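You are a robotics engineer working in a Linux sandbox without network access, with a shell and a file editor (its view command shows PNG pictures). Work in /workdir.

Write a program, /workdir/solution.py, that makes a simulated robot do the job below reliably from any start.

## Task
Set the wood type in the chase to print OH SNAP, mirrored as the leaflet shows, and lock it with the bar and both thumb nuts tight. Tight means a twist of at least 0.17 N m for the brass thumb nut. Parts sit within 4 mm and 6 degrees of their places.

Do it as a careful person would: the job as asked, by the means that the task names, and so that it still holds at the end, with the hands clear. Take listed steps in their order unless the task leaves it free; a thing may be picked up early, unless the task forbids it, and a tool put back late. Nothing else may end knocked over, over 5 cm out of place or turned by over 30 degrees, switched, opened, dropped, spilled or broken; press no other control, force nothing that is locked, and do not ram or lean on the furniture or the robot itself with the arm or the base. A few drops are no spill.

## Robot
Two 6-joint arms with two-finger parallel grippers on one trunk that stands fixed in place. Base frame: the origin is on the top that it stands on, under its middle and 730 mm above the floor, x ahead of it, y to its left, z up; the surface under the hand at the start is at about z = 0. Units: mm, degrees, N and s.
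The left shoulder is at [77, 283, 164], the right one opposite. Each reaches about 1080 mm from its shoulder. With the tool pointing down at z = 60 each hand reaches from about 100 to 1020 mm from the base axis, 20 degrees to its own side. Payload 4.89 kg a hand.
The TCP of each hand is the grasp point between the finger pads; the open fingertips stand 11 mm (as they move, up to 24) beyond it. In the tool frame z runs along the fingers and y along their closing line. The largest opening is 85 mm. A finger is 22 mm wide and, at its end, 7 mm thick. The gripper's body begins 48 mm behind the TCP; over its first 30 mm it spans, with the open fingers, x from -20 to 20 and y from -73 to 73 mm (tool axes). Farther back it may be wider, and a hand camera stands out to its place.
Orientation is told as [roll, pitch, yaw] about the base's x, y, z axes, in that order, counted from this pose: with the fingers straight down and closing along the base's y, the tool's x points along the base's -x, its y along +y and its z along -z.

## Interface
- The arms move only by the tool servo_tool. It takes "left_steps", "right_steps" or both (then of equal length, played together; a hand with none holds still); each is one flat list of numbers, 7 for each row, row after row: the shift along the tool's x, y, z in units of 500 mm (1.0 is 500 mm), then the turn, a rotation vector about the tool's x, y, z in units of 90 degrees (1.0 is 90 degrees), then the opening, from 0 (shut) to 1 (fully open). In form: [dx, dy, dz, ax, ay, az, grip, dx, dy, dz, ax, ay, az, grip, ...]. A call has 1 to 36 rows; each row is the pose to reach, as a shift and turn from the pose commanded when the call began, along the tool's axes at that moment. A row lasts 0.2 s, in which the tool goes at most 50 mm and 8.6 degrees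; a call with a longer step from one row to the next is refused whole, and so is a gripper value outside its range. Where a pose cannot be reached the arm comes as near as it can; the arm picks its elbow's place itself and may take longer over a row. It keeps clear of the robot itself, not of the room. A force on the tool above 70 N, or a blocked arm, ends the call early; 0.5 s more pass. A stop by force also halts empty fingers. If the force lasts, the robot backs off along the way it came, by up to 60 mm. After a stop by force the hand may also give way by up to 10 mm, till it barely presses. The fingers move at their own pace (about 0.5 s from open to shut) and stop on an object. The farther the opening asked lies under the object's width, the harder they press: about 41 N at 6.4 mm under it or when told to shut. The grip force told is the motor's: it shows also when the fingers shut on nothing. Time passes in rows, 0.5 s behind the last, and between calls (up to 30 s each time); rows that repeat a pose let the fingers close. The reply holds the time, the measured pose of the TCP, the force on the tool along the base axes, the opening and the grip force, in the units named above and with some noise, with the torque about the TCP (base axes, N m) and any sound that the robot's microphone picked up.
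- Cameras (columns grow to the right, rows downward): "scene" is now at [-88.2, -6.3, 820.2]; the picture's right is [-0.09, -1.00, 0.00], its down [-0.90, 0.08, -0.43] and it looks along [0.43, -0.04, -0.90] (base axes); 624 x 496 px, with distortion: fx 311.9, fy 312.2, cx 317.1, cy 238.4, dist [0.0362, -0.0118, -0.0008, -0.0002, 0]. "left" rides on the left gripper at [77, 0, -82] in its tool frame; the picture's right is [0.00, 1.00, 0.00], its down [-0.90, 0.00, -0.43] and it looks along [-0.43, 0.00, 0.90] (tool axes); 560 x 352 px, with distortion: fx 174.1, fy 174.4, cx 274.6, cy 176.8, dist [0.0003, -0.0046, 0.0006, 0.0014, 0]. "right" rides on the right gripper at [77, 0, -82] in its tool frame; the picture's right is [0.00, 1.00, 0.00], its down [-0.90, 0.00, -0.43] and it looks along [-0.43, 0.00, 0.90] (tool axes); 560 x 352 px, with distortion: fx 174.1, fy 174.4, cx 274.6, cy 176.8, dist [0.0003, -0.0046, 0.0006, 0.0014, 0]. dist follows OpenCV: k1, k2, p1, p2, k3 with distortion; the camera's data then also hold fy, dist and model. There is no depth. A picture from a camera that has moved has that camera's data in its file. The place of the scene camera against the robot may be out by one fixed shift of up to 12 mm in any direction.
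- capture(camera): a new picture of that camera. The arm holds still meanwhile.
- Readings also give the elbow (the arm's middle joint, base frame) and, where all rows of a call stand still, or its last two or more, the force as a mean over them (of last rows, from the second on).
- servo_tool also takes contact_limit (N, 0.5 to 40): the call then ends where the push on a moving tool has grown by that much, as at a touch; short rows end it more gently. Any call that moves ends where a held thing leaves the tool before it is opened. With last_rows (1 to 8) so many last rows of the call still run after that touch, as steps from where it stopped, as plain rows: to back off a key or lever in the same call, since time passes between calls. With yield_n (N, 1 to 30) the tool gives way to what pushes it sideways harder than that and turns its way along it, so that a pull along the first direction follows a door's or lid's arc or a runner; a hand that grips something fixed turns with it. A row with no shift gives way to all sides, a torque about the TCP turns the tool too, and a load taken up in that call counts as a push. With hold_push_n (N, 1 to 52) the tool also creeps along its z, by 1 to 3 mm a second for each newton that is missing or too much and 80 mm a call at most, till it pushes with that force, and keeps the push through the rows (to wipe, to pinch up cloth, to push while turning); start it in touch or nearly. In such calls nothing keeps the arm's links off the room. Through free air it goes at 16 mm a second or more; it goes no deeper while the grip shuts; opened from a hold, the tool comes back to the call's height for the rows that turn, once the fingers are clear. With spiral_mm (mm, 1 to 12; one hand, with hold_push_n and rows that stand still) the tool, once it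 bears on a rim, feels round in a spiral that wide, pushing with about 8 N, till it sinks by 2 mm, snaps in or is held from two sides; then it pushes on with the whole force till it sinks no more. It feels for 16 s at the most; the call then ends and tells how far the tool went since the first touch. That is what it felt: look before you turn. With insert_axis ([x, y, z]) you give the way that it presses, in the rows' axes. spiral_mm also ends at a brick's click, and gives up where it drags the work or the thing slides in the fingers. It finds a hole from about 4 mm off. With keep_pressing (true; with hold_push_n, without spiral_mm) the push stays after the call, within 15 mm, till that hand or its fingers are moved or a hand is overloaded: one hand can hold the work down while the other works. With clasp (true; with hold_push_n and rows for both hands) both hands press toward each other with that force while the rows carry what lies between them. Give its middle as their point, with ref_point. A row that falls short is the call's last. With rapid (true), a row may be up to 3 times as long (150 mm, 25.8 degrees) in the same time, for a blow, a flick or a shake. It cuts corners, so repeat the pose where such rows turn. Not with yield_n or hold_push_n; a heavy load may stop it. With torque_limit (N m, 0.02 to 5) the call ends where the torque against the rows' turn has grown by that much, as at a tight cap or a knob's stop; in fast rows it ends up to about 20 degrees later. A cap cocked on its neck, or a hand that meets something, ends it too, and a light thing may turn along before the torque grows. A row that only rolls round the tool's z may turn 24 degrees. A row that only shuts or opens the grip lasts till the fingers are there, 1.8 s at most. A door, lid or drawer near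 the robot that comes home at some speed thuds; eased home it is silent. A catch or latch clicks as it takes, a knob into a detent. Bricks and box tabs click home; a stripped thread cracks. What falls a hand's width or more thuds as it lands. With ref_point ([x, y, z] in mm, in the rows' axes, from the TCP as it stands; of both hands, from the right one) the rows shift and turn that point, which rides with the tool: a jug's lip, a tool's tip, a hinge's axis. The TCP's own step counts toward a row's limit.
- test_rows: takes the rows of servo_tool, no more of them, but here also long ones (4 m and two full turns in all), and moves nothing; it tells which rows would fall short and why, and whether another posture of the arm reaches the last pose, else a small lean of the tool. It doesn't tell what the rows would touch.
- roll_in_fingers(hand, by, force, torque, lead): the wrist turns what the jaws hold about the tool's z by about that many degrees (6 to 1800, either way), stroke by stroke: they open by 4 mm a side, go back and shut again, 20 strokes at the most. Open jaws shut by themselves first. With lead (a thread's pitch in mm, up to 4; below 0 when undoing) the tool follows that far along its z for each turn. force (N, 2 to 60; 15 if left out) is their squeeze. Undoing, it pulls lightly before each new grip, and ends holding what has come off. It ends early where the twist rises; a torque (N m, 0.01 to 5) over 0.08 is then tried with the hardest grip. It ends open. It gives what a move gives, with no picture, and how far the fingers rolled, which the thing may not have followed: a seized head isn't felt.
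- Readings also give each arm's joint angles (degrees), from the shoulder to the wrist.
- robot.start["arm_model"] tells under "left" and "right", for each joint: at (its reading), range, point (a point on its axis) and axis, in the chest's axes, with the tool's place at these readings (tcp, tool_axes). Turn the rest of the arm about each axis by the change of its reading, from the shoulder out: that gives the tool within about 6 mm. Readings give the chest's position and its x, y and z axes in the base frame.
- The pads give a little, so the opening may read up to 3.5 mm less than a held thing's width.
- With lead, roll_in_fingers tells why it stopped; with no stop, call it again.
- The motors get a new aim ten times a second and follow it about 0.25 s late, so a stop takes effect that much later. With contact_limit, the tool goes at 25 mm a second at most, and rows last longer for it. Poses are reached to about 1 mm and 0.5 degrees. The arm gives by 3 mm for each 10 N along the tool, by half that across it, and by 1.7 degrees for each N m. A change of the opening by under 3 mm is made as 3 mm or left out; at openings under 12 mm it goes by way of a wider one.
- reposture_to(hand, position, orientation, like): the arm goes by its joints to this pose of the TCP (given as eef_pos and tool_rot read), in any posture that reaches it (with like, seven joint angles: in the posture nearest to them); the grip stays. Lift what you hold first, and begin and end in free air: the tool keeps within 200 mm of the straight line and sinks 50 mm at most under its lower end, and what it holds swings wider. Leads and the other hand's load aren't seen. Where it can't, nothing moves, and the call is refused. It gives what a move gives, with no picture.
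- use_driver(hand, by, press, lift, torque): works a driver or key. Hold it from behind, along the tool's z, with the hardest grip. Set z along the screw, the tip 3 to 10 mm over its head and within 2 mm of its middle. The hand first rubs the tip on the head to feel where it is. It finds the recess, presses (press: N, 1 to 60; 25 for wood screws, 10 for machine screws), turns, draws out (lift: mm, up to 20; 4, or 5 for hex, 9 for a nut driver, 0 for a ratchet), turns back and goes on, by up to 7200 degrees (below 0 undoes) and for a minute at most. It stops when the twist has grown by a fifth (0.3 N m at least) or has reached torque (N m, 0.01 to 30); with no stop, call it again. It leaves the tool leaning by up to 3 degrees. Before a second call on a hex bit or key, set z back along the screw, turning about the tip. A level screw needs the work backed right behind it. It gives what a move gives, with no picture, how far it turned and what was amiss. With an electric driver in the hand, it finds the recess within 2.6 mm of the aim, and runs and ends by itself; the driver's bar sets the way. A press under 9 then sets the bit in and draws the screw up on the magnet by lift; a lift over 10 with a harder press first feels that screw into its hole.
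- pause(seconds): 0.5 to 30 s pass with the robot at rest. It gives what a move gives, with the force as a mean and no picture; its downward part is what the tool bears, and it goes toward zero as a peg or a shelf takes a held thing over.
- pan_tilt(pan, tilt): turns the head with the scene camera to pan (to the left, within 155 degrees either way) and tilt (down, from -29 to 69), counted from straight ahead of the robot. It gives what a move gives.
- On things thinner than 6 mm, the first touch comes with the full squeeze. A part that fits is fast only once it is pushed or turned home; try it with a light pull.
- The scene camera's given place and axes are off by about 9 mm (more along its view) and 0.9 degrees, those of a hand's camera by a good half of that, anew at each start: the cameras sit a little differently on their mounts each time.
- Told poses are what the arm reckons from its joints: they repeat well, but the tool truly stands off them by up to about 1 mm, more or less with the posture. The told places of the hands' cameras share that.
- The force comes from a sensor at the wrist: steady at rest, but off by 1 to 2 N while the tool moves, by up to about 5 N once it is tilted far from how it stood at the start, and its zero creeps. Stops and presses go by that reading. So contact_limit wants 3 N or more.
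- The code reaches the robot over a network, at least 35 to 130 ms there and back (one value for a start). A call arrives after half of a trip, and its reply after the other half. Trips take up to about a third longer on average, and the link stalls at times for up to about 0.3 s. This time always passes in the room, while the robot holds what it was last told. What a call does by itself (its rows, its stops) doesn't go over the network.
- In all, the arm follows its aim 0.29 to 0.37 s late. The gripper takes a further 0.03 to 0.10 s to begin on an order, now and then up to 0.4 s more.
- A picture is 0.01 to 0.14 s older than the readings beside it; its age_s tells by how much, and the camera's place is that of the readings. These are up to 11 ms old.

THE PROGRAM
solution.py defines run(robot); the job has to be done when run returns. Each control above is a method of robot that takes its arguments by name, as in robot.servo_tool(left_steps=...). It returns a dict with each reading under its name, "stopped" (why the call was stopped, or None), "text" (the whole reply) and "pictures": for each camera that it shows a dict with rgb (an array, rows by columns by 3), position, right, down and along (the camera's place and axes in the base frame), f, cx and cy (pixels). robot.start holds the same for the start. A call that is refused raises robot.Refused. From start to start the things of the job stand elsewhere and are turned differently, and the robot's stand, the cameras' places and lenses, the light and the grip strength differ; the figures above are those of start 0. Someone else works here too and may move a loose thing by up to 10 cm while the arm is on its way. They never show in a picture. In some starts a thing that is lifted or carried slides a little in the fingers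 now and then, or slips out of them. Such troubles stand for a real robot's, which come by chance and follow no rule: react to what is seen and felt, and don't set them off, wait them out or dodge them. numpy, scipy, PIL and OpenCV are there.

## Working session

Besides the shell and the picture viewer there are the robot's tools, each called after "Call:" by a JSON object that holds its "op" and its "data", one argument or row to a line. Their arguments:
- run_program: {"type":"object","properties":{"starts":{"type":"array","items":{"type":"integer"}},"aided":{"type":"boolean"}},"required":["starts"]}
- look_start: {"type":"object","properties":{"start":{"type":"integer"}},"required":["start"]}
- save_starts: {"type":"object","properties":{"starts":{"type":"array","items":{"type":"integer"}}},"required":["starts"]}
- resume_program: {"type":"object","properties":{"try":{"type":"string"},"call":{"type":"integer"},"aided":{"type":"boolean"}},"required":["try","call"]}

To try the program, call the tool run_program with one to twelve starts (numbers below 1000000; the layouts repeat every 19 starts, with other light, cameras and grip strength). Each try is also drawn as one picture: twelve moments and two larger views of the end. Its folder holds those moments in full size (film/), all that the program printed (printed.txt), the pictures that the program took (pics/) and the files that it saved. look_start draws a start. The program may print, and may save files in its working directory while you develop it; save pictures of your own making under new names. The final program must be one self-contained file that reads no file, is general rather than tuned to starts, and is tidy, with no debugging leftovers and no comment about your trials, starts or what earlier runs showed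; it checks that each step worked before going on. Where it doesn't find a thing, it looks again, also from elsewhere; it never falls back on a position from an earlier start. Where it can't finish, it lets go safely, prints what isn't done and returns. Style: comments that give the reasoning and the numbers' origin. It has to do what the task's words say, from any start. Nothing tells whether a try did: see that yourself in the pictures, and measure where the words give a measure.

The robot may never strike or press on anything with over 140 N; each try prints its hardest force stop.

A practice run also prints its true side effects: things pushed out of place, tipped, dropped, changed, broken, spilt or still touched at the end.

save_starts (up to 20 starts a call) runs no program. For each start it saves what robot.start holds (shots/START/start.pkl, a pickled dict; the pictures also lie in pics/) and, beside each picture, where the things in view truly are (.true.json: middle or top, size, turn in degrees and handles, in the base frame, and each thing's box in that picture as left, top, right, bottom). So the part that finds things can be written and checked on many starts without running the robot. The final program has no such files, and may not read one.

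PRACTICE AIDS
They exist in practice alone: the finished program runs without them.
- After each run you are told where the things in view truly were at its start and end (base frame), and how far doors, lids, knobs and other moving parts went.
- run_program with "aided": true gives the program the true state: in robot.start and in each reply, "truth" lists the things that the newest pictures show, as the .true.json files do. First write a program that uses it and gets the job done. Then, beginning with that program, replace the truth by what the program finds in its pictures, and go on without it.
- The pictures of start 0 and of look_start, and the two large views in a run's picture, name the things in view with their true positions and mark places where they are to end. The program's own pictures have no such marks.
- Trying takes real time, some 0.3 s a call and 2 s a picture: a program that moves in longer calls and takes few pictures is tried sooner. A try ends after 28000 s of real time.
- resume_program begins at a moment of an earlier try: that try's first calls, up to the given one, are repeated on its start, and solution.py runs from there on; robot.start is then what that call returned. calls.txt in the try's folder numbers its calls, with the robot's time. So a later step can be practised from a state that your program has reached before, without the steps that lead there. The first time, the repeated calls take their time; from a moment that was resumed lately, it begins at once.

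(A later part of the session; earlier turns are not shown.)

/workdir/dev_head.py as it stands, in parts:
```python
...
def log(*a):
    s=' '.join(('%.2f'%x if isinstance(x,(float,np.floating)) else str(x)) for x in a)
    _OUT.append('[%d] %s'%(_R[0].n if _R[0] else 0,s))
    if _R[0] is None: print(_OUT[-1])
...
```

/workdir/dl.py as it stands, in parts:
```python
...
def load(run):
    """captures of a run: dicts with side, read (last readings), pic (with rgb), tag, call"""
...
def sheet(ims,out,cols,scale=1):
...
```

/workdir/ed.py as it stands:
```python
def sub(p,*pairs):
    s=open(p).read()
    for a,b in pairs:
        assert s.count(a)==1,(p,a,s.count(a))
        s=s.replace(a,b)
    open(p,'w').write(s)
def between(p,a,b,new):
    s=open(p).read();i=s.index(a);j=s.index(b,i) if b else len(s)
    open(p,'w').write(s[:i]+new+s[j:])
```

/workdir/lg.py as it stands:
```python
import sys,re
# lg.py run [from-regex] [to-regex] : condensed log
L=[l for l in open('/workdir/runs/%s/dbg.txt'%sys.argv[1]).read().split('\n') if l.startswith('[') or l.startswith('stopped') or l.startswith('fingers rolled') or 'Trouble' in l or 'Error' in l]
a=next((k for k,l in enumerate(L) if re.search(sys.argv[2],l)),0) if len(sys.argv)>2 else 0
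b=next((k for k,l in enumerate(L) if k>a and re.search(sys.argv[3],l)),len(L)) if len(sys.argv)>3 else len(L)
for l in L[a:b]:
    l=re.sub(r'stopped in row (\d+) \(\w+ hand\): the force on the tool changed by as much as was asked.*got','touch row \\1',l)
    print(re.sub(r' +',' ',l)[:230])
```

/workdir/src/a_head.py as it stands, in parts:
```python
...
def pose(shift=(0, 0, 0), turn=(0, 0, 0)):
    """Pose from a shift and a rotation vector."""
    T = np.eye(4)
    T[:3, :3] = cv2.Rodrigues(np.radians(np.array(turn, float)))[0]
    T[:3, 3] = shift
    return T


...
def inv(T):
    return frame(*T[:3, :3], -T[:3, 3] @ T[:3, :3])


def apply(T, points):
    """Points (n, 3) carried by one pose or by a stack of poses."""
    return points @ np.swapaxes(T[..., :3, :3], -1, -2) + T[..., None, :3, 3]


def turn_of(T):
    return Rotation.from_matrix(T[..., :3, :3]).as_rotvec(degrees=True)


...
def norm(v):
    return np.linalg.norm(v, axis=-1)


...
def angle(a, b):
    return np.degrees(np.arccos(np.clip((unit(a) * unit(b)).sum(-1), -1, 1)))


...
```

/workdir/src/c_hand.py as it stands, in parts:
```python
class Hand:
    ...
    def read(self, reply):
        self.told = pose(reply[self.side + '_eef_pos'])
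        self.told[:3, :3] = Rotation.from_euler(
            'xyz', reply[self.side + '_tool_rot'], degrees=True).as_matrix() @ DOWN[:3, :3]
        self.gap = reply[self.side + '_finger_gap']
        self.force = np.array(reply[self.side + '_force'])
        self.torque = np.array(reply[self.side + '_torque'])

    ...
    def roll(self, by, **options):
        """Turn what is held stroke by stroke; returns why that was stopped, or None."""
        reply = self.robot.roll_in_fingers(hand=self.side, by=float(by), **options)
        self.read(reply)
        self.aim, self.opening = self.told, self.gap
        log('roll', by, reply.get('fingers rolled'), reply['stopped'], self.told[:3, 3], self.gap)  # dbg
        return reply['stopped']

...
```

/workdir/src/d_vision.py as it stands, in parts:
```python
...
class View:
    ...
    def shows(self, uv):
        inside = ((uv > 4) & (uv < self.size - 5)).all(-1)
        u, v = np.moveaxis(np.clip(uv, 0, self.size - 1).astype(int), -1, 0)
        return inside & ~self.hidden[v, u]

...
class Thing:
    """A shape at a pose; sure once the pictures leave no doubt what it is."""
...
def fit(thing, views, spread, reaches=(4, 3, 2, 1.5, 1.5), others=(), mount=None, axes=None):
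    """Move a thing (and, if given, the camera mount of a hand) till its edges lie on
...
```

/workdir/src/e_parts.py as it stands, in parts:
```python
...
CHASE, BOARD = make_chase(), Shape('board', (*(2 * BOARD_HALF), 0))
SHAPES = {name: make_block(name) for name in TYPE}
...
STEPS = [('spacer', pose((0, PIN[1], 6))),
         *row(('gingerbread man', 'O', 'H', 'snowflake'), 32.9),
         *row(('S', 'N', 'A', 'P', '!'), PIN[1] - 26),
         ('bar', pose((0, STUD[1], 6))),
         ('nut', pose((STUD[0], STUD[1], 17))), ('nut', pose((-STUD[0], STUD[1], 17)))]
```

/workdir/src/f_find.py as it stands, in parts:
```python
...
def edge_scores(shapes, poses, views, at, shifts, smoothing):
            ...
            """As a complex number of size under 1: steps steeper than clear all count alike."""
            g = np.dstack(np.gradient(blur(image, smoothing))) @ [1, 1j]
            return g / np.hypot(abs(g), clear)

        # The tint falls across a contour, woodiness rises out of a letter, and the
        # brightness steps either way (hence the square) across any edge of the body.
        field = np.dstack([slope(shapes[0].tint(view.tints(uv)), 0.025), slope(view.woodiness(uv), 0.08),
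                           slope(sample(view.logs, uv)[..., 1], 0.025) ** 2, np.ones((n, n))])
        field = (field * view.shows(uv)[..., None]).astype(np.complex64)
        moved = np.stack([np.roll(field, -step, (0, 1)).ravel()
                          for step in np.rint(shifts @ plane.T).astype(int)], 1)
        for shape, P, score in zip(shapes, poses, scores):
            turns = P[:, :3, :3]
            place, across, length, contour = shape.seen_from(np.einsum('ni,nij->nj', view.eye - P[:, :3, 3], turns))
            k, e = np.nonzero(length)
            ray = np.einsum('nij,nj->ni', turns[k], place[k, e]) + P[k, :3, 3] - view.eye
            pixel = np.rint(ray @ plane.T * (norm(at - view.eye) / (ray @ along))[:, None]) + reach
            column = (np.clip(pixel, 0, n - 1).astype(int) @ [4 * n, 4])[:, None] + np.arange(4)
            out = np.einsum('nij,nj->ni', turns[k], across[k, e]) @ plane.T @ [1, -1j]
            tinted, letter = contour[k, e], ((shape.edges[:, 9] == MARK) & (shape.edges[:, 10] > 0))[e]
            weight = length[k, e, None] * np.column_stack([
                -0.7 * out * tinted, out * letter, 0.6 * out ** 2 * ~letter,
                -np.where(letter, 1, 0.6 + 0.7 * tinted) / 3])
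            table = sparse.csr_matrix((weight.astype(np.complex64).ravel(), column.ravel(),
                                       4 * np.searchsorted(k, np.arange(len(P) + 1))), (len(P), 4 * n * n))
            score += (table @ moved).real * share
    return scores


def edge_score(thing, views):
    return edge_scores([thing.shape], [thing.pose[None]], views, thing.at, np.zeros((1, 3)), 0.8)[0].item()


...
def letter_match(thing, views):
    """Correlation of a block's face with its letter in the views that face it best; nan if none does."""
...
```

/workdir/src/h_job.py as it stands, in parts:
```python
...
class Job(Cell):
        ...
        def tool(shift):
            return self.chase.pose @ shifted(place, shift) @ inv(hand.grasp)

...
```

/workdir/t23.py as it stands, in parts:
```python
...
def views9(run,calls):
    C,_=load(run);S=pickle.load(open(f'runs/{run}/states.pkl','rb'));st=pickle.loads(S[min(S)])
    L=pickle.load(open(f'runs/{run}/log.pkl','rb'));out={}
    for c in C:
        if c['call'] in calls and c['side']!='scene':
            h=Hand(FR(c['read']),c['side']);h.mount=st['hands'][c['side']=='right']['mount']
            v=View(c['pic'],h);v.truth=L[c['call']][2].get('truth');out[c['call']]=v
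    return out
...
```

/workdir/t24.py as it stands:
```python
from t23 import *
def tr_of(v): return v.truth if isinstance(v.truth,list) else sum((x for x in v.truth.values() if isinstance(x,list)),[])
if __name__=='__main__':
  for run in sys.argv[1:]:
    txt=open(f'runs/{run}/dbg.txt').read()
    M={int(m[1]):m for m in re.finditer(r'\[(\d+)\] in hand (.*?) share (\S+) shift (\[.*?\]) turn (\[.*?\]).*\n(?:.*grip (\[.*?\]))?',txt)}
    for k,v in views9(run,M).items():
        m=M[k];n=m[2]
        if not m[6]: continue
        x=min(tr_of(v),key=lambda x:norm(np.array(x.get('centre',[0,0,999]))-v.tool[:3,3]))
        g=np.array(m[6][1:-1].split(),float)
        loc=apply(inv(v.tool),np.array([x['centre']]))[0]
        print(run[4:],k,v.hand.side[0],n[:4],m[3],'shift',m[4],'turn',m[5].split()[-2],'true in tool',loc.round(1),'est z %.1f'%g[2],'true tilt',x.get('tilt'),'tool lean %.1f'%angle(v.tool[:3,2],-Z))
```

```bash
cd /workdir && ls runs/011_start1; tail -5 runs/011_start1/calls.txt; cat runs/011_start1/printed.txt | tail; echo; python lg.py 011_start2 'down !' | head -48 | cut -c1-150
```

```text
calls.txt
film
film.png
pics
printed.txt
solution.py
80 135.2 s servo_tool
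81 135.2 s capture
82 140.5 s servo_tool
83 144.4 s servo_tool
84 144.4 s capture

[563] down ! (0, 0) met False height 1.19 low 1.20 [-0.5 -0.3 0. ] spare [-0.11 -1.2 0. ] home [0. 0.3 0. ]
[569] chase 0.76 [ 0.11 -0.14 -0.03] -0.02
[569] CHECK ! 0.95 75.09 [ 0.98 0.19 -0.04] [ 0.01 -0.15 -0.09] 0.93
[569] == step bar cpu 164
[575] inspect 2 bar [164. 58. 6.] tilt 0 sure 1 score 265 lead 152 share 0.81 match 1.00 | bar d [-1. 0.1 0. ] tilt 0
[580] chase 0.86 [-0.07 -0.28 -0.08] 0.11
[580] CHECK spacer 0.22 100.78 [ 1.84 -0.2 8.41] [ 0.04 -0.07 -1.21] 1.00
[580] CHECK gingerbread man 0.79 68.36 [ 0.17 0.08 -0.13] [0.27 0.07 0.27] 0.96
[580] CHECK O 0.73 59.46 [-0.01 0.09 -0.23] [-0. -0.3 -1.69] 0.71
[580] CHECK H 0.74 40.12 [-0.62 0.04 -0.08] [ 0.24 0.24 -0.41] 0.77
[580] CHECK snowflake 0.77 85.77 [ 0.15 -0.16 -0.29] [-0.15 0.43 -0.12] 0.83
[580] CHECK S 0.83 110.79 [ 0.03 -0.11 0.07] [-0.11 -0.06 -0.47] 0.89
[580] CHECK N 0.84 83.12 [ 0.34 -0.01 0.16] [-0.52 -0.19 -0.38] 0.91
[580] CHECK A 0.91 84.68 [ 0.19 -0. -0.15] [-0.29 0.14 0.01] 0.93
[580] CHECK P 0.87 66.43 [ 0.33 0.1 -0.07] [-0.04 -0.02 1.45] 0.95
[580] CHECK ! 0.89 72.76 [ 0.93 0.11 -0.1 ] [-0.18 -0.07 -0.16] 0.92
[584] chase 0.75 [ 0. 0.13 -0.17] 0.06
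[584] CHECK spacer 0.38 100.15 [-3.53 0. 10.13] [ 0.05 0.57 -0.46] 1.00
[588] inspect 2 space [378. 21. 36.] tilt 3 sure 1 score 113 lead 33 share 0.65 match 1.00 | space d [-1.6 -1.3 -9.3] tilt 0
[588] == step spacer cpu 168
[592] chase 0.77 [ 0.17 0.12 -0.05] -0.06
[592] CHECK spacer 0.33 110.36 [0.49 0.78 9.84] [ 0.05 -1.5 -0.49] 1.00
[596] SETBACK no grip on the spacer was found
[596] == step spacer cpu 172
[600] inspect 2 space [378. 21. 35.] tilt 3 sure 1 score 118 lead 50 share 0.64 match 1.00 | space d [-2.1 -1.1 -8.3] tilt 0
[604] chase 0.78 [-0.04 -0.13 -0.09] -0.03
[604] CHECK spacer 0.32 101.14 [-3.91 0.58 10.57] [ 0.09 0.68 -0.58] 1.00
[608] SETBACK no grip on the spacer was found
[608] == step spacer cpu 177
[613] inspect 2 space [373. 20. 33.] tilt 82 sure 1 score 104 lead 11 share 0.62 match 1.00 | space d [ 2.7 0.1 -5.7] tilt 0
[618] chase 0.69 [ 0.13 -0.01 0.08] 0.04
[618] CHECK spacer 0.89 96.89 [-0.08 0.43 -0.04] [-0.03 -0.34 -0.1 ] 1.00
[618] == step bar cpu 178
[623] chase 0.73 [-0.07 -0.31 0.09] -0.08
[623] CHECK gingerbread man 0.74 111.53 [-0.29 0.03 0.4 ] [0.04 0.44 0.13] 0.92
[623] CHECK O 0.72 85.80 [-0.81 0.09 0.9 ] [-0.49 -0.26 -1.86] 0.93
[623] CHECK H 0.77 91.01 [-0.75 0.07 0.57] [-0.04 -0.38 -0.18] 0.95
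[623] CHECK snowflake 0.69 134.67 [-0.13 -0.01 0.29] [-0.14 -0.13 -0.03] 0.89
[623] CHECK S 0.86 95.99 [0.04 0.35 0.45] [-0.09 0.11 0.12] 0.83
[623] CHECK N 0.89 43.39 [0.34 0.47 0.27] [-0.12 0.12 0.18] 0.90
[623] CHECK A 0.85 66.04 [0.13 0.44 0.33] [-0.27 -0.03 0.23] 0.92
[623] CHECK P 0.84 99.69 [-0.01 0.69 0.59] [0.2 0. 0.35] 0.94
[623] CHECK ! 0.76 63.52 [0.63 0.5 0.12] [-0.22 -0.29 -0.39] 0.88
[623] CHECK spacer 0.82 99.90 [-0.18 1.22 1.57] [ 0.11 -1.3 0.57] 1.00
[623] chase 0.00 [0. 0. 0.] 0.00
[623] == step bar cpu 179
[630] hover left bar [163. 58. 6.] tilt 0 sure 1 score 301 lead 0 share 0.90 match 1.00 | bar d [-0.2 -0.3 -0. ] tilt 0
[633] gripped 22.10 22.00 [-0.9 0.3 -0.2]Exception ignored on flushing sys.stdout:
BrokenPipeError: [Errno 32] Broken pipe
```

```bash
cd /workdir && python lg.py 011_start7 'step spacer' | head -22| cut -c1-200; echo; python lg.py 011_start14 'step ging' | grep -v survey | head -40| cut -c1-170
```

```text
[84] == step spacer cpu 82
[89] inspect 2 space [521. 200. 9.] tilt 89 sure 1 score 234 lead 62 share 0.72 match 1.00 | space d [ 0.4 0.3 -0.1] tilt 90
[89] aside spacer left [38. 0. 0.] lean 0.07 grip [-0. -0. -1.] [ 0. -1. 0.] [ 0. 24.5 0. ] opening 20.00
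[95] hover left space [521. 200. 9.] tilt 89 sure 1 score 163 lead 0 share 0.81 match 1.00 | space d [-0.1 -0.5 -0.1] tilt 90
[98] gripped 12.00 12.00 [ 0.2 -0.3 0.7]
[100] in hand spacer share 0.86 shift [-0.5 0.01 -0.24] turn [-0. 0.55 0.13] grip [-0.59 24.61 0.01]
[109] == step spacer cpu 86
[113] inspect 2 space [346. 121. 20.] tilt 89 sure 1 score 184 lead 75 share 0.71 match 1.00 | space d [-0.8 -0.7 -0.1] tilt 90
[113] aside spacer left [38. 0. 0.] lean 0.04 grip [0. 0. 1.] [ 0. -1. 0.] [ 0. 24.5 0. ] opening 30.00
[117] hover left space [346. 121. 20.] tilt 89 sure 1 score 159 lead 0 share 0.81 match 1.00 | space d [-0.6 -0.8 -0.1] tilt 90
[120] gripped 12.00 12.00 [ 0.3 -0.6 0.2]
[122] in hand spacer share 0.76 shift [-0.41 0.11 -0.31] turn [ 0. -0.24 0.12] grip [ 0.3 24.24 -0.11]
[128] == step spacer cpu 92
[132] inspect 2 space [247. 62. 20.] tilt 89 sure 1 score 185 lead 78 share 0.76 match 1.00 | space d [-0.9 -0.6 -0.3] tilt 90
[132] aside spacer left [38. 0. 0.] lean 0.07 grip [0. 0. 1.] [ 0. -1. 0.] [ 0. 24.5 0. ] opening 30.00
[136] hover left space [247. 61. 20.] tilt 89 sure 1 score 145 lead 0 share 0.81 match 1.00 | space d [-0.8 -0.4 -0.3] tilt 90
[139] gripped 12.00 12.00 [-0.4 0. 0.6]
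[141] in hand spacer share 0.78 shift [-0.09 0.1 -0.16] turn [ 0.01 -0.16 0.1 ] grip [-0.34 24.31 -0.1 ]
[148] stop left None [0.54 0.53 7.38] [ 0.3 -1.1 0.3] [ 214.9 -235.8 62.5]
[150] stop left None [ 0.04 0.04 42.05] [ 0.2 -1.4 0.4] [ 215. -235.8 62.5]
[151] == step spacer cpu 97
[158] inspect 2 space [ 264. -264. 20.] tilt 89 sure 1 score 152 lead 104 share 0.81 match 1.00 | space d [-0.7 -0.5 -0.1] tilt 90

[110] == step gingerbread man cpu 93
[117] hover left ginge [ 276. -397. 23.] tilt 0 sure 1 score -78 lead 0 share 0.14 match 0.31 | ginge d [86.4 17.6 0.3] tilt 0
[117] SETBACK the gingerbread man is not where it was
[117] == step gingerbread man cpu 93
[123] inspect 2 None
[128] inspect 2 E [ 345. -280. 23.] tilt 0 sure 0 score 83 lead 0 share 0.65 match 0.55 | E d [0.1 0.3 0.2] tilt 0
[130] inspect 3 E [ 345. -280. 23.] tilt 0 sure 1 score 91 lead 10 share 0.62 match 0.74 | E d [ 0.3 0.1 -0.1] tilt 0
[135] inspect 2 snowf [178. 100. 19.] tilt 31 sure 1 score 125 lead 58 share 0.69 match 0.88 | snowf d [-0.3 -0.2 -1. ] tilt 30
[139] inspect 2 ! [385. 145. 23.] tilt 0 sure 1 score 119 lead 15 share 0.79 match 0.82 | ! d [-0.3 0.2 0.1] tilt 0
[149] inspect 2 N [170. 314. 12.] tilt 0 sure 1 score 102 lead 67 share 0.68 match 0.91 | N d [-0.2 0.4 0.3] tilt 0
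[154] inspect 2 nut [ 474. -166. 16.] tilt 0 sure 1 score 66 lead 36 share 0.67 match 1.00 | nut d [ 0.2 0.4 -0.1] tilt 0
[163] inspect 2 O [282. 390. 13.] tilt 89 sure 0 score 116 lead 22 share 0.61 match 0.63 | O d [-0.1 0.7 -0.3] tilt 90
[168] inspect 3 O [282. 390. 13.] tilt 89 sure 0 score 91 lead 17 share 0.59 match 0.63 | O d [-0. 0.7 -0.3] tilt 90
[171] inspect 4 O [282. 390. 13.] tilt 89 sure 0 score 88 lead 15 share 0.62 match 0.63 | O d [-0.1 0.6 -0.4] tilt 90
[178] inspect 2 P [160. 22. 12.] tilt 89 sure 0 score 70 lead 26 share 0.59 match 0.20 | P d [-0.9 0.6 -0.1] tilt 90
[181] inspect 3 P [160. 22. 12.] tilt 89 sure 0 score 57 lead 17 share 0.60 match 0.21 | P d [-0.8 0.5 -0.2] tilt 90
[186] inspect 4 P [160. 22. 12.] tilt 89 sure 0 score 54 lead 11 share 0.63 match 0.21 | P d [-0.7 0.5 -0.3] tilt 90
[186] aside O left [ 0. 90. 0.] lean 15.09 grip [-0. -1. -0.] [0.97 0. 0.26] [-19.2 0. -5.14] opening 52.00
[191] hover left O [282. 390. 13.] tilt 89 sure 0 score 25 lead 0 share 0.72 match nan | O d [ 0.1 1.4 -0.4] tilt 90
[194] gripped 34.00 34.00 [-0.3 -0.7 0.8]
[196] in hand O share 0.65 shift [ 0.43 -0.07 0.18] turn [ 0.01 1.5 -0.01] grip [-19.1 -0.06 -5.23]
[204] == step gingerbread man cpu 117
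[210] inspect 2 O [ 255. -330. 24.] tilt 89 sure 0 score 115 lead 21 share 0.73 match 0.66 | O d [-0.2 0.9 -0.5] tilt 90
[213] inspect 3 O [ 255. -330. 25.] tilt 89 sure 0 score 104 lead 10 share 0.67 match 0.67 | O d [-0.2 0.5 -0.7] tilt 90
[217] inspect 4 O [ 255. -330. 25.] tilt 89 sure 0 score 102 lead 8 share 0.70 match 0.67 | O d [-0.2 0.5 -0.8] tilt 90
[217] aside O right [0. 0. 0.] lean 44.99 grip [0. 1. 0.] [ 0.71 0. -0.71] [-14.06 0. 14.06] opening 52.00
[223] hover right O [ 255. -328. 25.] tilt 89 sure 0 score 68 lead 0 share 0.61 match nan | O d [-0.4 -0.8 -0.7] tilt 90
[226] gripped 34.00 34.00 [ 0.9 2.1 -0.9]
[228] in hand O share 0.72 shift [-1.43 -0.01 -0.21] turn [ 0.01 -5.89 -0.01] grip [-13.5 0.01 14.84]
[235] == step gingerbread man cpu 122
[239] inspect 2 O [ 433. -287. 23.] tilt 0 sure 1 score 147 lead 50 share 0.73 match 0.79 | O d [-0.4 -0.7 0.4] tilt 0
[239] aside P left [ -0. -90. -0.] lean 0.08 grip [0. 1. 0.] [-1. 0. -0.] [19.88 0. 0. ] opening 52.00
[244] hover left P [160. 23. 12.] tilt 89 sure 0 score 67 lead 0 share 0.61 match 0.65 | P d [-0.8 0.4 -0.3] tilt 90
[247] gripped 34.00 34.00 [-0.8 0.3 1.1]
[249] in hand P share 0.62 shift [ 0.38 0.07 -0.62] turn [0. 0.59 0. ] grip [19.44 -0.08 -1.07]
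[258] == step gingerbread man cpu 123
[264] inspect 2 P [ 256. -329. 23.] tilt 89 sure 0 score 101 lead 15 share 0.58 match 0.42 | P d [-0.7 -0.2 -0.3] tilt 90
[267] inspect 3 P [ 256. -329. 23.] tilt 89 sure 0 score 95 lead 8 share 0.61 match 0.42 | P d [-0.6 -0.3 -0.5] tilt 90
[271] inspect 4 P [ 256. -329. 23.] tilt 89 sure 0 score 98 lead 15 share 0.65 match 0.42 | P d [-0.6 -0.3 -0.5] tilt 90
[271] aside P right [ -0. -90. -0.] lean 15.11 grip [0. 1. 0.] [-0.97 0. 0.26] [19.2 0. -5.14] opening 52.00
```

```bash
cd /workdir && cat /sys/fs/cgroup/memory.events 2>/dev/null | tr '\n' ' '; dmesg 2>/dev/null | tail -3; python lg.py 011_start12 'step !' | grep -v -e 'CHECK [^!s]' -e survey | grep -E 'down|in hand|CHECK !|SETBACK|aside' | head -24 | cut -c1-170; python lg.py 011_start2 'twist' | grep -E 'CHECK (!|nut|bar)|twist|roll|inspect' | head -20 | cut -c1-150
python - <<'E'
from dl import *
L=pickle.load(open('runs/011_start7/log.pkl','rb'))
for k in range(100,110):
    r=L[k][2]
    print(k,L[k][0],[r.get(x) for x in ('left_eef_pos','left_tool_rot','left_finger_gap','left_force')])
C,_=load('011_start14')
sheet([c['pic']['rgb'][60:300,150:410] for c in C if 156<c['call']<187 or 205<c['call']<218 or 259<c['call']<272][:15],'v/a.png',5,1)
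E
```

```text
[411] in hand ! share 0.62 shift [ 2.28 -0.02 -0.13] turn [-0. 14.63 0. ] grip [-8.32 0.02 23.39]
[411] SETBACK the ! did not go in
[414] in hand ! share 0.52 shift [ 0.32 0.01 -0.31] turn [-0. 0.19 0. ] grip [-8.01 0. 23.14]
[437] in hand ! share 0.44 shift [ 2.51 -0.01 -0.14] turn [-0.01 16.44 0. ] grip [-9.55 0.01 23.35]
[437] SETBACK the ! did not go in
[440] in hand ! share 0.53 shift [-0.4 -0.02 -0.03] turn [-0. 7.61 0. ] grip [-12.91 0.02 21.69]
[463] in hand ! share 0.76 shift [-0.11 0. -0.31] turn [-0.01 -0.94 0.01] grip [-5.1 0. 24.81]
[465] in hand ! share 0.62 shift [-0.15 -0.03 0.12] turn [ 0. 0.37 -0. ] grip [-5.41 0.03 24.9 ]
[467] down ! (0, 0) met False height 1.32 low 1.20 [-0.1 -0.1 0.1] spare [-0.12 -1.2 0. ] home [0. 0.3 0. ]
[473] CHECK ! 0.49 45.72 [-4.4 0.76 8.28] [ 0.12 -0.02 0.1 ] 0.93
[477] CHECK ! 0.77 64.13 [-0.21 0.13 0.29] [ 0.2 -0.56 -0.14] 0.91
[486] CHECK ! 0.88 69.98 [-0.03 0.55 0.81] [-0.01 0.78 -0.03] 0.90
[502] SETBACK no grip on the spacer was found
[514] SETBACK no grip on the spacer was found
[526] SETBACK no grip on the spacer was found
[539] SETBACK no grip on the spacer was found
[551] CHECK ! 0.86 73.56 [-0.6 0.31 0.15] [-0.01 0.79 -0.55] 0.97
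[568] CHECK ! 0.82 69.20 [-0.4 0.45 0.27] [-0.3 0.6 -0.55] 0.88
[585] SETBACK no grip on the spacer was found
[597] SETBACK no grip on the spacer was found
[611] SETBACK no grip on the spacer was found
[624] SETBACK no grip on the spacer was found
[636] CHECK ! 0.81 69.87 [-0.52 0.49 0.15] [-0.3 0.92 -0.62] 0.89
[653] SETBACK no grip on the spacer was found
[663] roll 713.87 132.00 the twist at the wrist rose to the torque asked for [320.9 -66.2 59.2] 34.30
[668] twist 3 0.27
[672] CHECK nut 0.81 47.91 [-1.01 0.07 3.32] [ 0.11 -0.23 0. ] 1.00
[677] CHECK nut 0.66 43.05 [0.31 0.18 0.09] [ 0.09 -0.31 -0. ] 1.00
[695] roll 1440.00 910.00 None [321.8 106.6 62.5] 34.30
[696] roll 1440.00 900.00 None [321.5 105.6 59.3] 34.30
[697] roll 489.96 315.00 the twist at the wrist rose to the torque asked for [321.1 106.2 57.8] 34.30
[700] twist 1 0.22
[704] CHECK nut 0.82 51.65 [-0.29 -0.21 0.4 ] [ 0.29 -0.26 -6. ] 1.00
[708] CHECK nut 0.82 50.98 [-0.65 -0.12 -0.19] [ 0.39 -0.02 0. ] 1.00
[712] CHECK ! 0.88 41.82 [ 1.1 0.38 -0.05] [-0.19 -0.24 -0.06] nan
[712] CHECK bar 0.96 18.10 [ 0.74 0.47 -0.33] [ 0.31 0.14 -0.17] 1.00
[712] CHECK nut 0.73 28.59 [0.11 0.14 0.8 ] [-0.07 -0.11 0. ] 1.00
[712] CHECK nut 0.00 0.00 [0. 0. 0.] [0. 0. 0.] 1.00
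[716] CHECK ! 0.89 40.31 [ 1.07 0.35 -0.24] [ 0.04 -0.35 -0.15] nan
[716] CHECK nut 0.00 0.00 [0. 0. 0.] [0. 0. 0.] 1.00
[720] inspect 2 ! [350. 69. 33.] tilt 0 sure 1 score 53 lead 14 share 0.73 match 0.92 | ! d [-1. 0.6 0.2] tilt 0
[725] inspect 2 space [378. 21. 31.] tilt 4 sure 1 score 99 lead 5 share 0.45 match 1.00 | space d [-3.1 -0.5 -3.6] tilt 0
100 capture [None, None, None, None]
101 servo_tool [[521.0, 200.3, 100.1], [0.0, 0.1, -94.5], 12.0, [-0.4, -0.5, -1.3]]
102 servo_tool [[341.3, 131.3, 100.5], [-42.8, -16.3, 73.8], 12.0, [0.2, -1.5, 0.0]]
103 servo_tool [[316.1, 120.2, 100.8], [-51.7, -0.2, 90.5], 12.0, [-0.3, -3.2, 0.0]]
104 servo_tool [[315.0, 120.4, 76.6], [-52.2, -0.1, 90.4], 12.0, [-0.5, -2.6, 0.4]]
105 servo_tool [[315.7, 120.4, 53.7], [-52.2, -0.1, 90.4], 12.0, [0.0, -2.4, 1.5]]
106 servo_tool [[315.7, 120.2, 41.5], [-52.2, -0.1, 90.4], 12.0, [0.1, -3.0, 1.5]]
107 servo_tool [[315.7, 120.2, 41.6], [-51.7, -0.2, 90.4], 20.7, [-0.8, -2.8, 1.4]]
108 servo_tool [[282.5, 120.3, 67.1], [-51.7, -0.2, 90.4], 20.7, [-0.4, -2.9, 1.2]]
109 servo_tool [[282.6, 120.2, 67.0], [-51.7, -0.2, 90.4], 59.9, [-0.5, -2.7, 1.5]]
```

View /workdir/v/a.png

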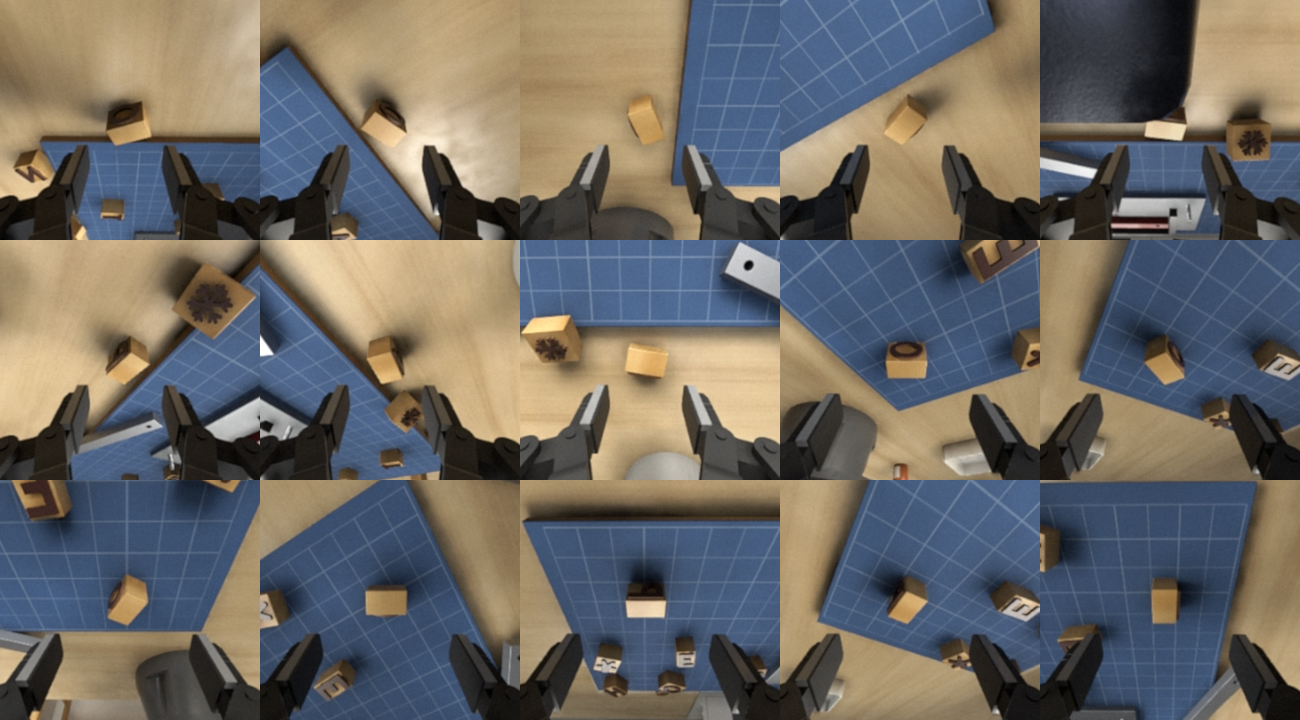

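```bash
cd /workdir && python - <<'E'
from ed import *
sub('src/f_find.py',
("""        field = (field * view.shows(uv)[..., None]).astype(np.complex64)
        moved = np.stack([np.roll(field, -step, (0, 1)).ravel()
                          for step in np.rint(shifts @ plane.T).astype(int)], 1)
""","""        field = (field * view.shows(uv)[..., None]).astype(np.complex64).ravel()
        steps = np.rint(shifts @ plane.T).astype(int) @ [4 * n, 4]
"""),
("""            column = (np.clip(pixel, 0, n - 1).astype(int) @ [4 * n, 4])[:, None] + np.arange(4)
""","""            pixels, which = np.unique(np.clip(pixel, 0, n - 1).astype(int) @ [4 * n, 4], return_inverse=True)
            column, used = 4 * which[:, None] + np.arange(4), (pixels[:, None] + np.arange(4)).ravel()
"""),
("""(len(P), 4 * n * n))
            score += (table @ moved).real * share""","""(len(P), len(used)))
            score += (table @ field.take(used[:, None] + steps, mode='wrap')).real * share"""))
E
cat > t25.py <<'E'
from t24 import *
# in-hand truth for suspicious sights
for run in ('011_start12',):
    txt=open(f'runs/{run}/dbg.txt').read()
    M={int(m[1]):m for m in re.finditer(r'\[(\d+)\] in hand (.*?) share (\S+) shift (\[.*?\]) turn (\[.*?\])',txt)}
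    ims=[]
    for k,v in views9(run,M).items():
        m=M[k]
        if m[2]!='!': continue
        x=min(tr_of(v),key=lambda x:norm(np.array(x.get('centre',[0,0,999]))-v.tool[:3,3]))
        print(k,m[3],m[4],m[5],apply(inv(v.tool),np.array([x['centre']]))[0],x['tilt'],angle(v.tool[:3,2],-Z))
        ims.append(v.rgb[170:290,215:335])
    sheet(ims,'v/a.png',6,1.8)
E
python t25.py
cat > t26.py <<'E'
from t24 import *
import collections
# seat check without nudge: real places should pass, displaced ones fail
res=collections.defaultdict(list)
for run in ('011_start12','011_start2','009_start9','009_start11'):
    txt=open(f'runs/{run}/dbg.txt').read();S=pickle.load(open(f'runs/{run}/states.pkl','rb'))
    C=collections.defaultdict(list)
    for m in re.finditer(r'\[(\d+)\] CHECK (.*?) \d',txt): C[int(m[1])].append(m[2])
    C={k:n[0] for k,n in C.items() if len(n)==1}
    for k,v in views9(run,C).items():
        n=C[k];st=pickle.loads(S[max(j for j in S if j<k)]);ch=Thing(CHASE,np.array(st['chase']))
        fixed=[(np.array(t[1]),SHAPES[t[0]].half) for t in st['fixed']]
        if n=='spacer' and len(fixed): continue
        fit(ch,[v],(1.5,1.5,.2,.02,.02,1),(7,5,3,2,1.5,1.5),fixed)
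        place=[p for a,p in STEPS if a==n][n=='nut' and any(t[0]=='nut' for t in st['fixed'])]
        for tag,d in (('ok',pose()),('x4',pose(4*X)),('x-4',pose(-4*X)),('y4',pose(4*Y)),('z5',pose(-5*Z)),('z9',pose(-9*Z)),('z12',pose(-12*Z)),('yaw8',pose(turn=8*Z)),('tilt',pose(-4*Z,15*Y)),('gone',pose((0,-130,-10)))):
            g=ch.pose@place@d;t=Thing(SHAPES[n],g)
            sh=fit(t,[v],(3,3,3,3,3,4),(5,4,3,2,1.5,1.5),fixed);off=inv(g)@t.pose
            res[tag].append((n,sh,norm(off[:3,3]),norm(turn_of(off)),letter_match(t,[v]),edge_score(t,[v])))
for tag,r in res.items():
    acc=[x for x in r if x[1]>.45 and x[2]<2.8 and x[3]<4 and not x[4]<.7]
    print(tag,len(acc),len(r),[(x[0][:4],)+tuple(np.round(x[1:],1).tolist()) for x in (acc if tag!='ok' else [x for x in r if x not in acc])][:7])
print(np.array([x[1:] for x in res['ok']]).min(0),np.array([x[1:] for x in res['ok']]).max(0))
E
python t26.py
```

```text
411 0.62 [ 2.28 -0.02 -0.13] [-0.   14.63  0.  ] [-4.17  0.02 24.92] 0 0.29999999999931143
414 0.52 [ 0.32  0.01 -0.31] [-0.    0.19  0.  ] [-4.47 -0.19 25.02] 0 0.3000000000005263
437 0.44 [ 2.51 -0.01 -0.14] [-0.01 16.44  0.  ] [-5.16 -0.05 24.91] 0 0.14142132033507324
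440 0.53 [-0.4  -0.02 -0.03] [-0.    7.61  0.  ] [-5.01 -0.25 25.22] 0 0.22360670692926835
463 0.76 [-0.11  0.   -0.31] [-0.01 -0.94  0.01] [-4.69  0.17 24.54] 0 0.509901702439363
465 0.62 [-0.15 -0.03  0.12] [ 0.    0.37 -0.  ] [-5.02  0.27 24.96] 1 0.509901702439363
ok 49 52 [('!', 0.7, 1.3, 5.0, 1.0, 113.3), ('!', 0.9, 1.4, 5.3, 1.0, 82.4), ('nut', 0.4, 0.6, 0.6, 1.0, 41.7)]
x4 0 52 []
x-4 7 52 [('ging', 0.8, 2.4, 3.1, 1.0, 157.8), ('O', 0.9, 2.5, 1.7, 1.0, 132.9), ('H', 0.8, 2.4, 0.8, 0.9, 74.9), ('ging', 0.9, 1.8, 2.4, 0.9, 157.5), ('S', 0.9, 1.7, 3.7, 0.9, 154.2), ('ging', 0.8, 2.8, 0.8, 0.9, 152.9), ('!', 0.8, 2.6, 0.7, 1.0, 44.7)]
y4 0 52 []
z5 5 52 [('spac', 0.8, 2.4, 2.0, 1.0, 157.4), ('!', 0.9, 1.7, 0.3, 0.9, 79.1), ('nut', 0.5, 2.5, 0.3, 1.0, 6.6), ('nut', 0.5, 1.7, 0.4, 1.0, 50.3), ('nut', 0.6, 2.6, 0.5, 1.0, 54.0)]
z9 0 52 []
z12 0 52 []
yaw8 6 52 [('nut', 0.8, 1.2, 0.8, 1.0, 45.8), ('nut', 0.8, 1.4, 1.0, 1.0, 47.5), ('nut', 0.9, 1.3, 1.1, 1.0, 50.4), ('nut', 0.6, 1.1, 0.9, 1.0, 53.3), ('nut', 0.5, 1.1, 1.0, 1.0, 50.7), ('nut', 0.9, 1.2, 0.8, 1.0, 50.5)]
tilt 8 52 [('spac', 0.5, 0.6, 1.6, 1.0, 119.3), ('nut', 0.5, 0.8, 0.6, 1.0, 32.2), ('nut', 0.5, 1.7, 0.5, 1.0, 43.1), ('spac', 0.5, 0.5, 2.1, 1.0, 109.6), ('P', 0.6, 2.8, 2.0, 0.8, 47.7), ('!', 0.6, 2.3, 0.4, 1.0, 34.6), ('spac', 0.6, 2.4, 2.2, 1.0, 172.2)]
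gone 0 52 []
[ 0.37  0.1   0.14  0.86 38.2 ] [  0.98   2.19   5.29   1.   185.74]
```

View /workdir/v/a.png

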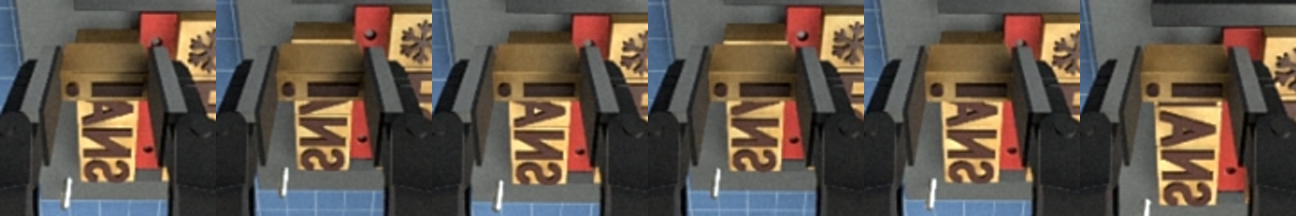

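```bash
cd /workdir && grep -n 'left the tool' runs/011_*/dbg.txt | cut -c1-250; python lg.py 011_start12 'left the tool' | head -8 | cut -c1-170;  python lg.py 009_start12 '242. stop' | grep -E 'snowf' | head -3; python - <<'E'
import pickle,numpy as np
L=pickle.load(open('runs/009_start12/log.pkl','rb'))
for k in range(239,243):
    r=L[k][2];print(k,L[k][0],len(L[k][1].get('right_steps',[]))//7,[r.get(x) for x in ('clock','right_eef_pos','right_tool_rot','right_finger_gap')])
E
```

```text
runs/011_start12/dbg.txt:86:[242] stop left stopped in row 4 (left hand): the held thing left the tool; the commanded pose is now the measured one [-88.88 121.11   6.23] [-1.2  0.  -1. ] [228.2  39.6  90.1]
[242] stop left stopped in row 4 (left hand): the held thing left the tool; the commanded pose is now the measured one [-88.88 121.11 6.23] [-1.2 0. -1. ] [228.2 39.6 90.
[242] SETBACK the N slipped out
[246] == step N cpu 114
[250] inspect 2 None
[295] board [345. -30. 11.] [ 0. 0. -90.]
[295] survey bar [ 266. -175. 17.] tilt 0 sure 0 score 301 lead 244 share 0.69 match 1.00 | bar d [-0.6 0.2 -0. ] tilt 0
[295] survey N [206. 58. 22.] tilt 0 sure 1 score 144 lead 11 share 0.75 match 0.94 | N d [ 0.4 -0.6 0.7] tilt 0
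[295] survey A [309. 302. 23.] tilt 0 sure 1 score 153 lead 49 share 0.70 match 0.91 | A d [-0.2 -0. 0.3] tilt 0
[308] survey snowf [316. 116. 23.] tilt 0 sure 1 score 158 lead 47 share 0.66 match 0.89 | snowf d [ 0.2 -0.3 -0.2] tilt 0
[313] hover left snowf [316. 116. 23.] tilt 0 sure 1 score 142 lead 0 share 0.82 match 0.77 | snowf d [ 0.2 0.5 -0.2] tilt 0
[320] in hand snowflake share 0.80 shift [-0.29 0.26 -0.55] turn [0. 0.59 0.01] told-aim [ 0.05 0.34 -0.28]
239 servo_tool 5 [495.1, [166.6, 304.1, 80.0], [-0.4, -0.7, 127.1], 34.0]
240 test_rows 32 [None, None, None, None]
241 servo_tool 2 [496.3, [166.7, 304.0, 99.9], [-0.4, -0.7, 127.1], 34.0]
242 servo_tool 23 [501.1, [334.0, 98.1, 93.3], [-0.1, 0.0, -25.9], 23.5]
```

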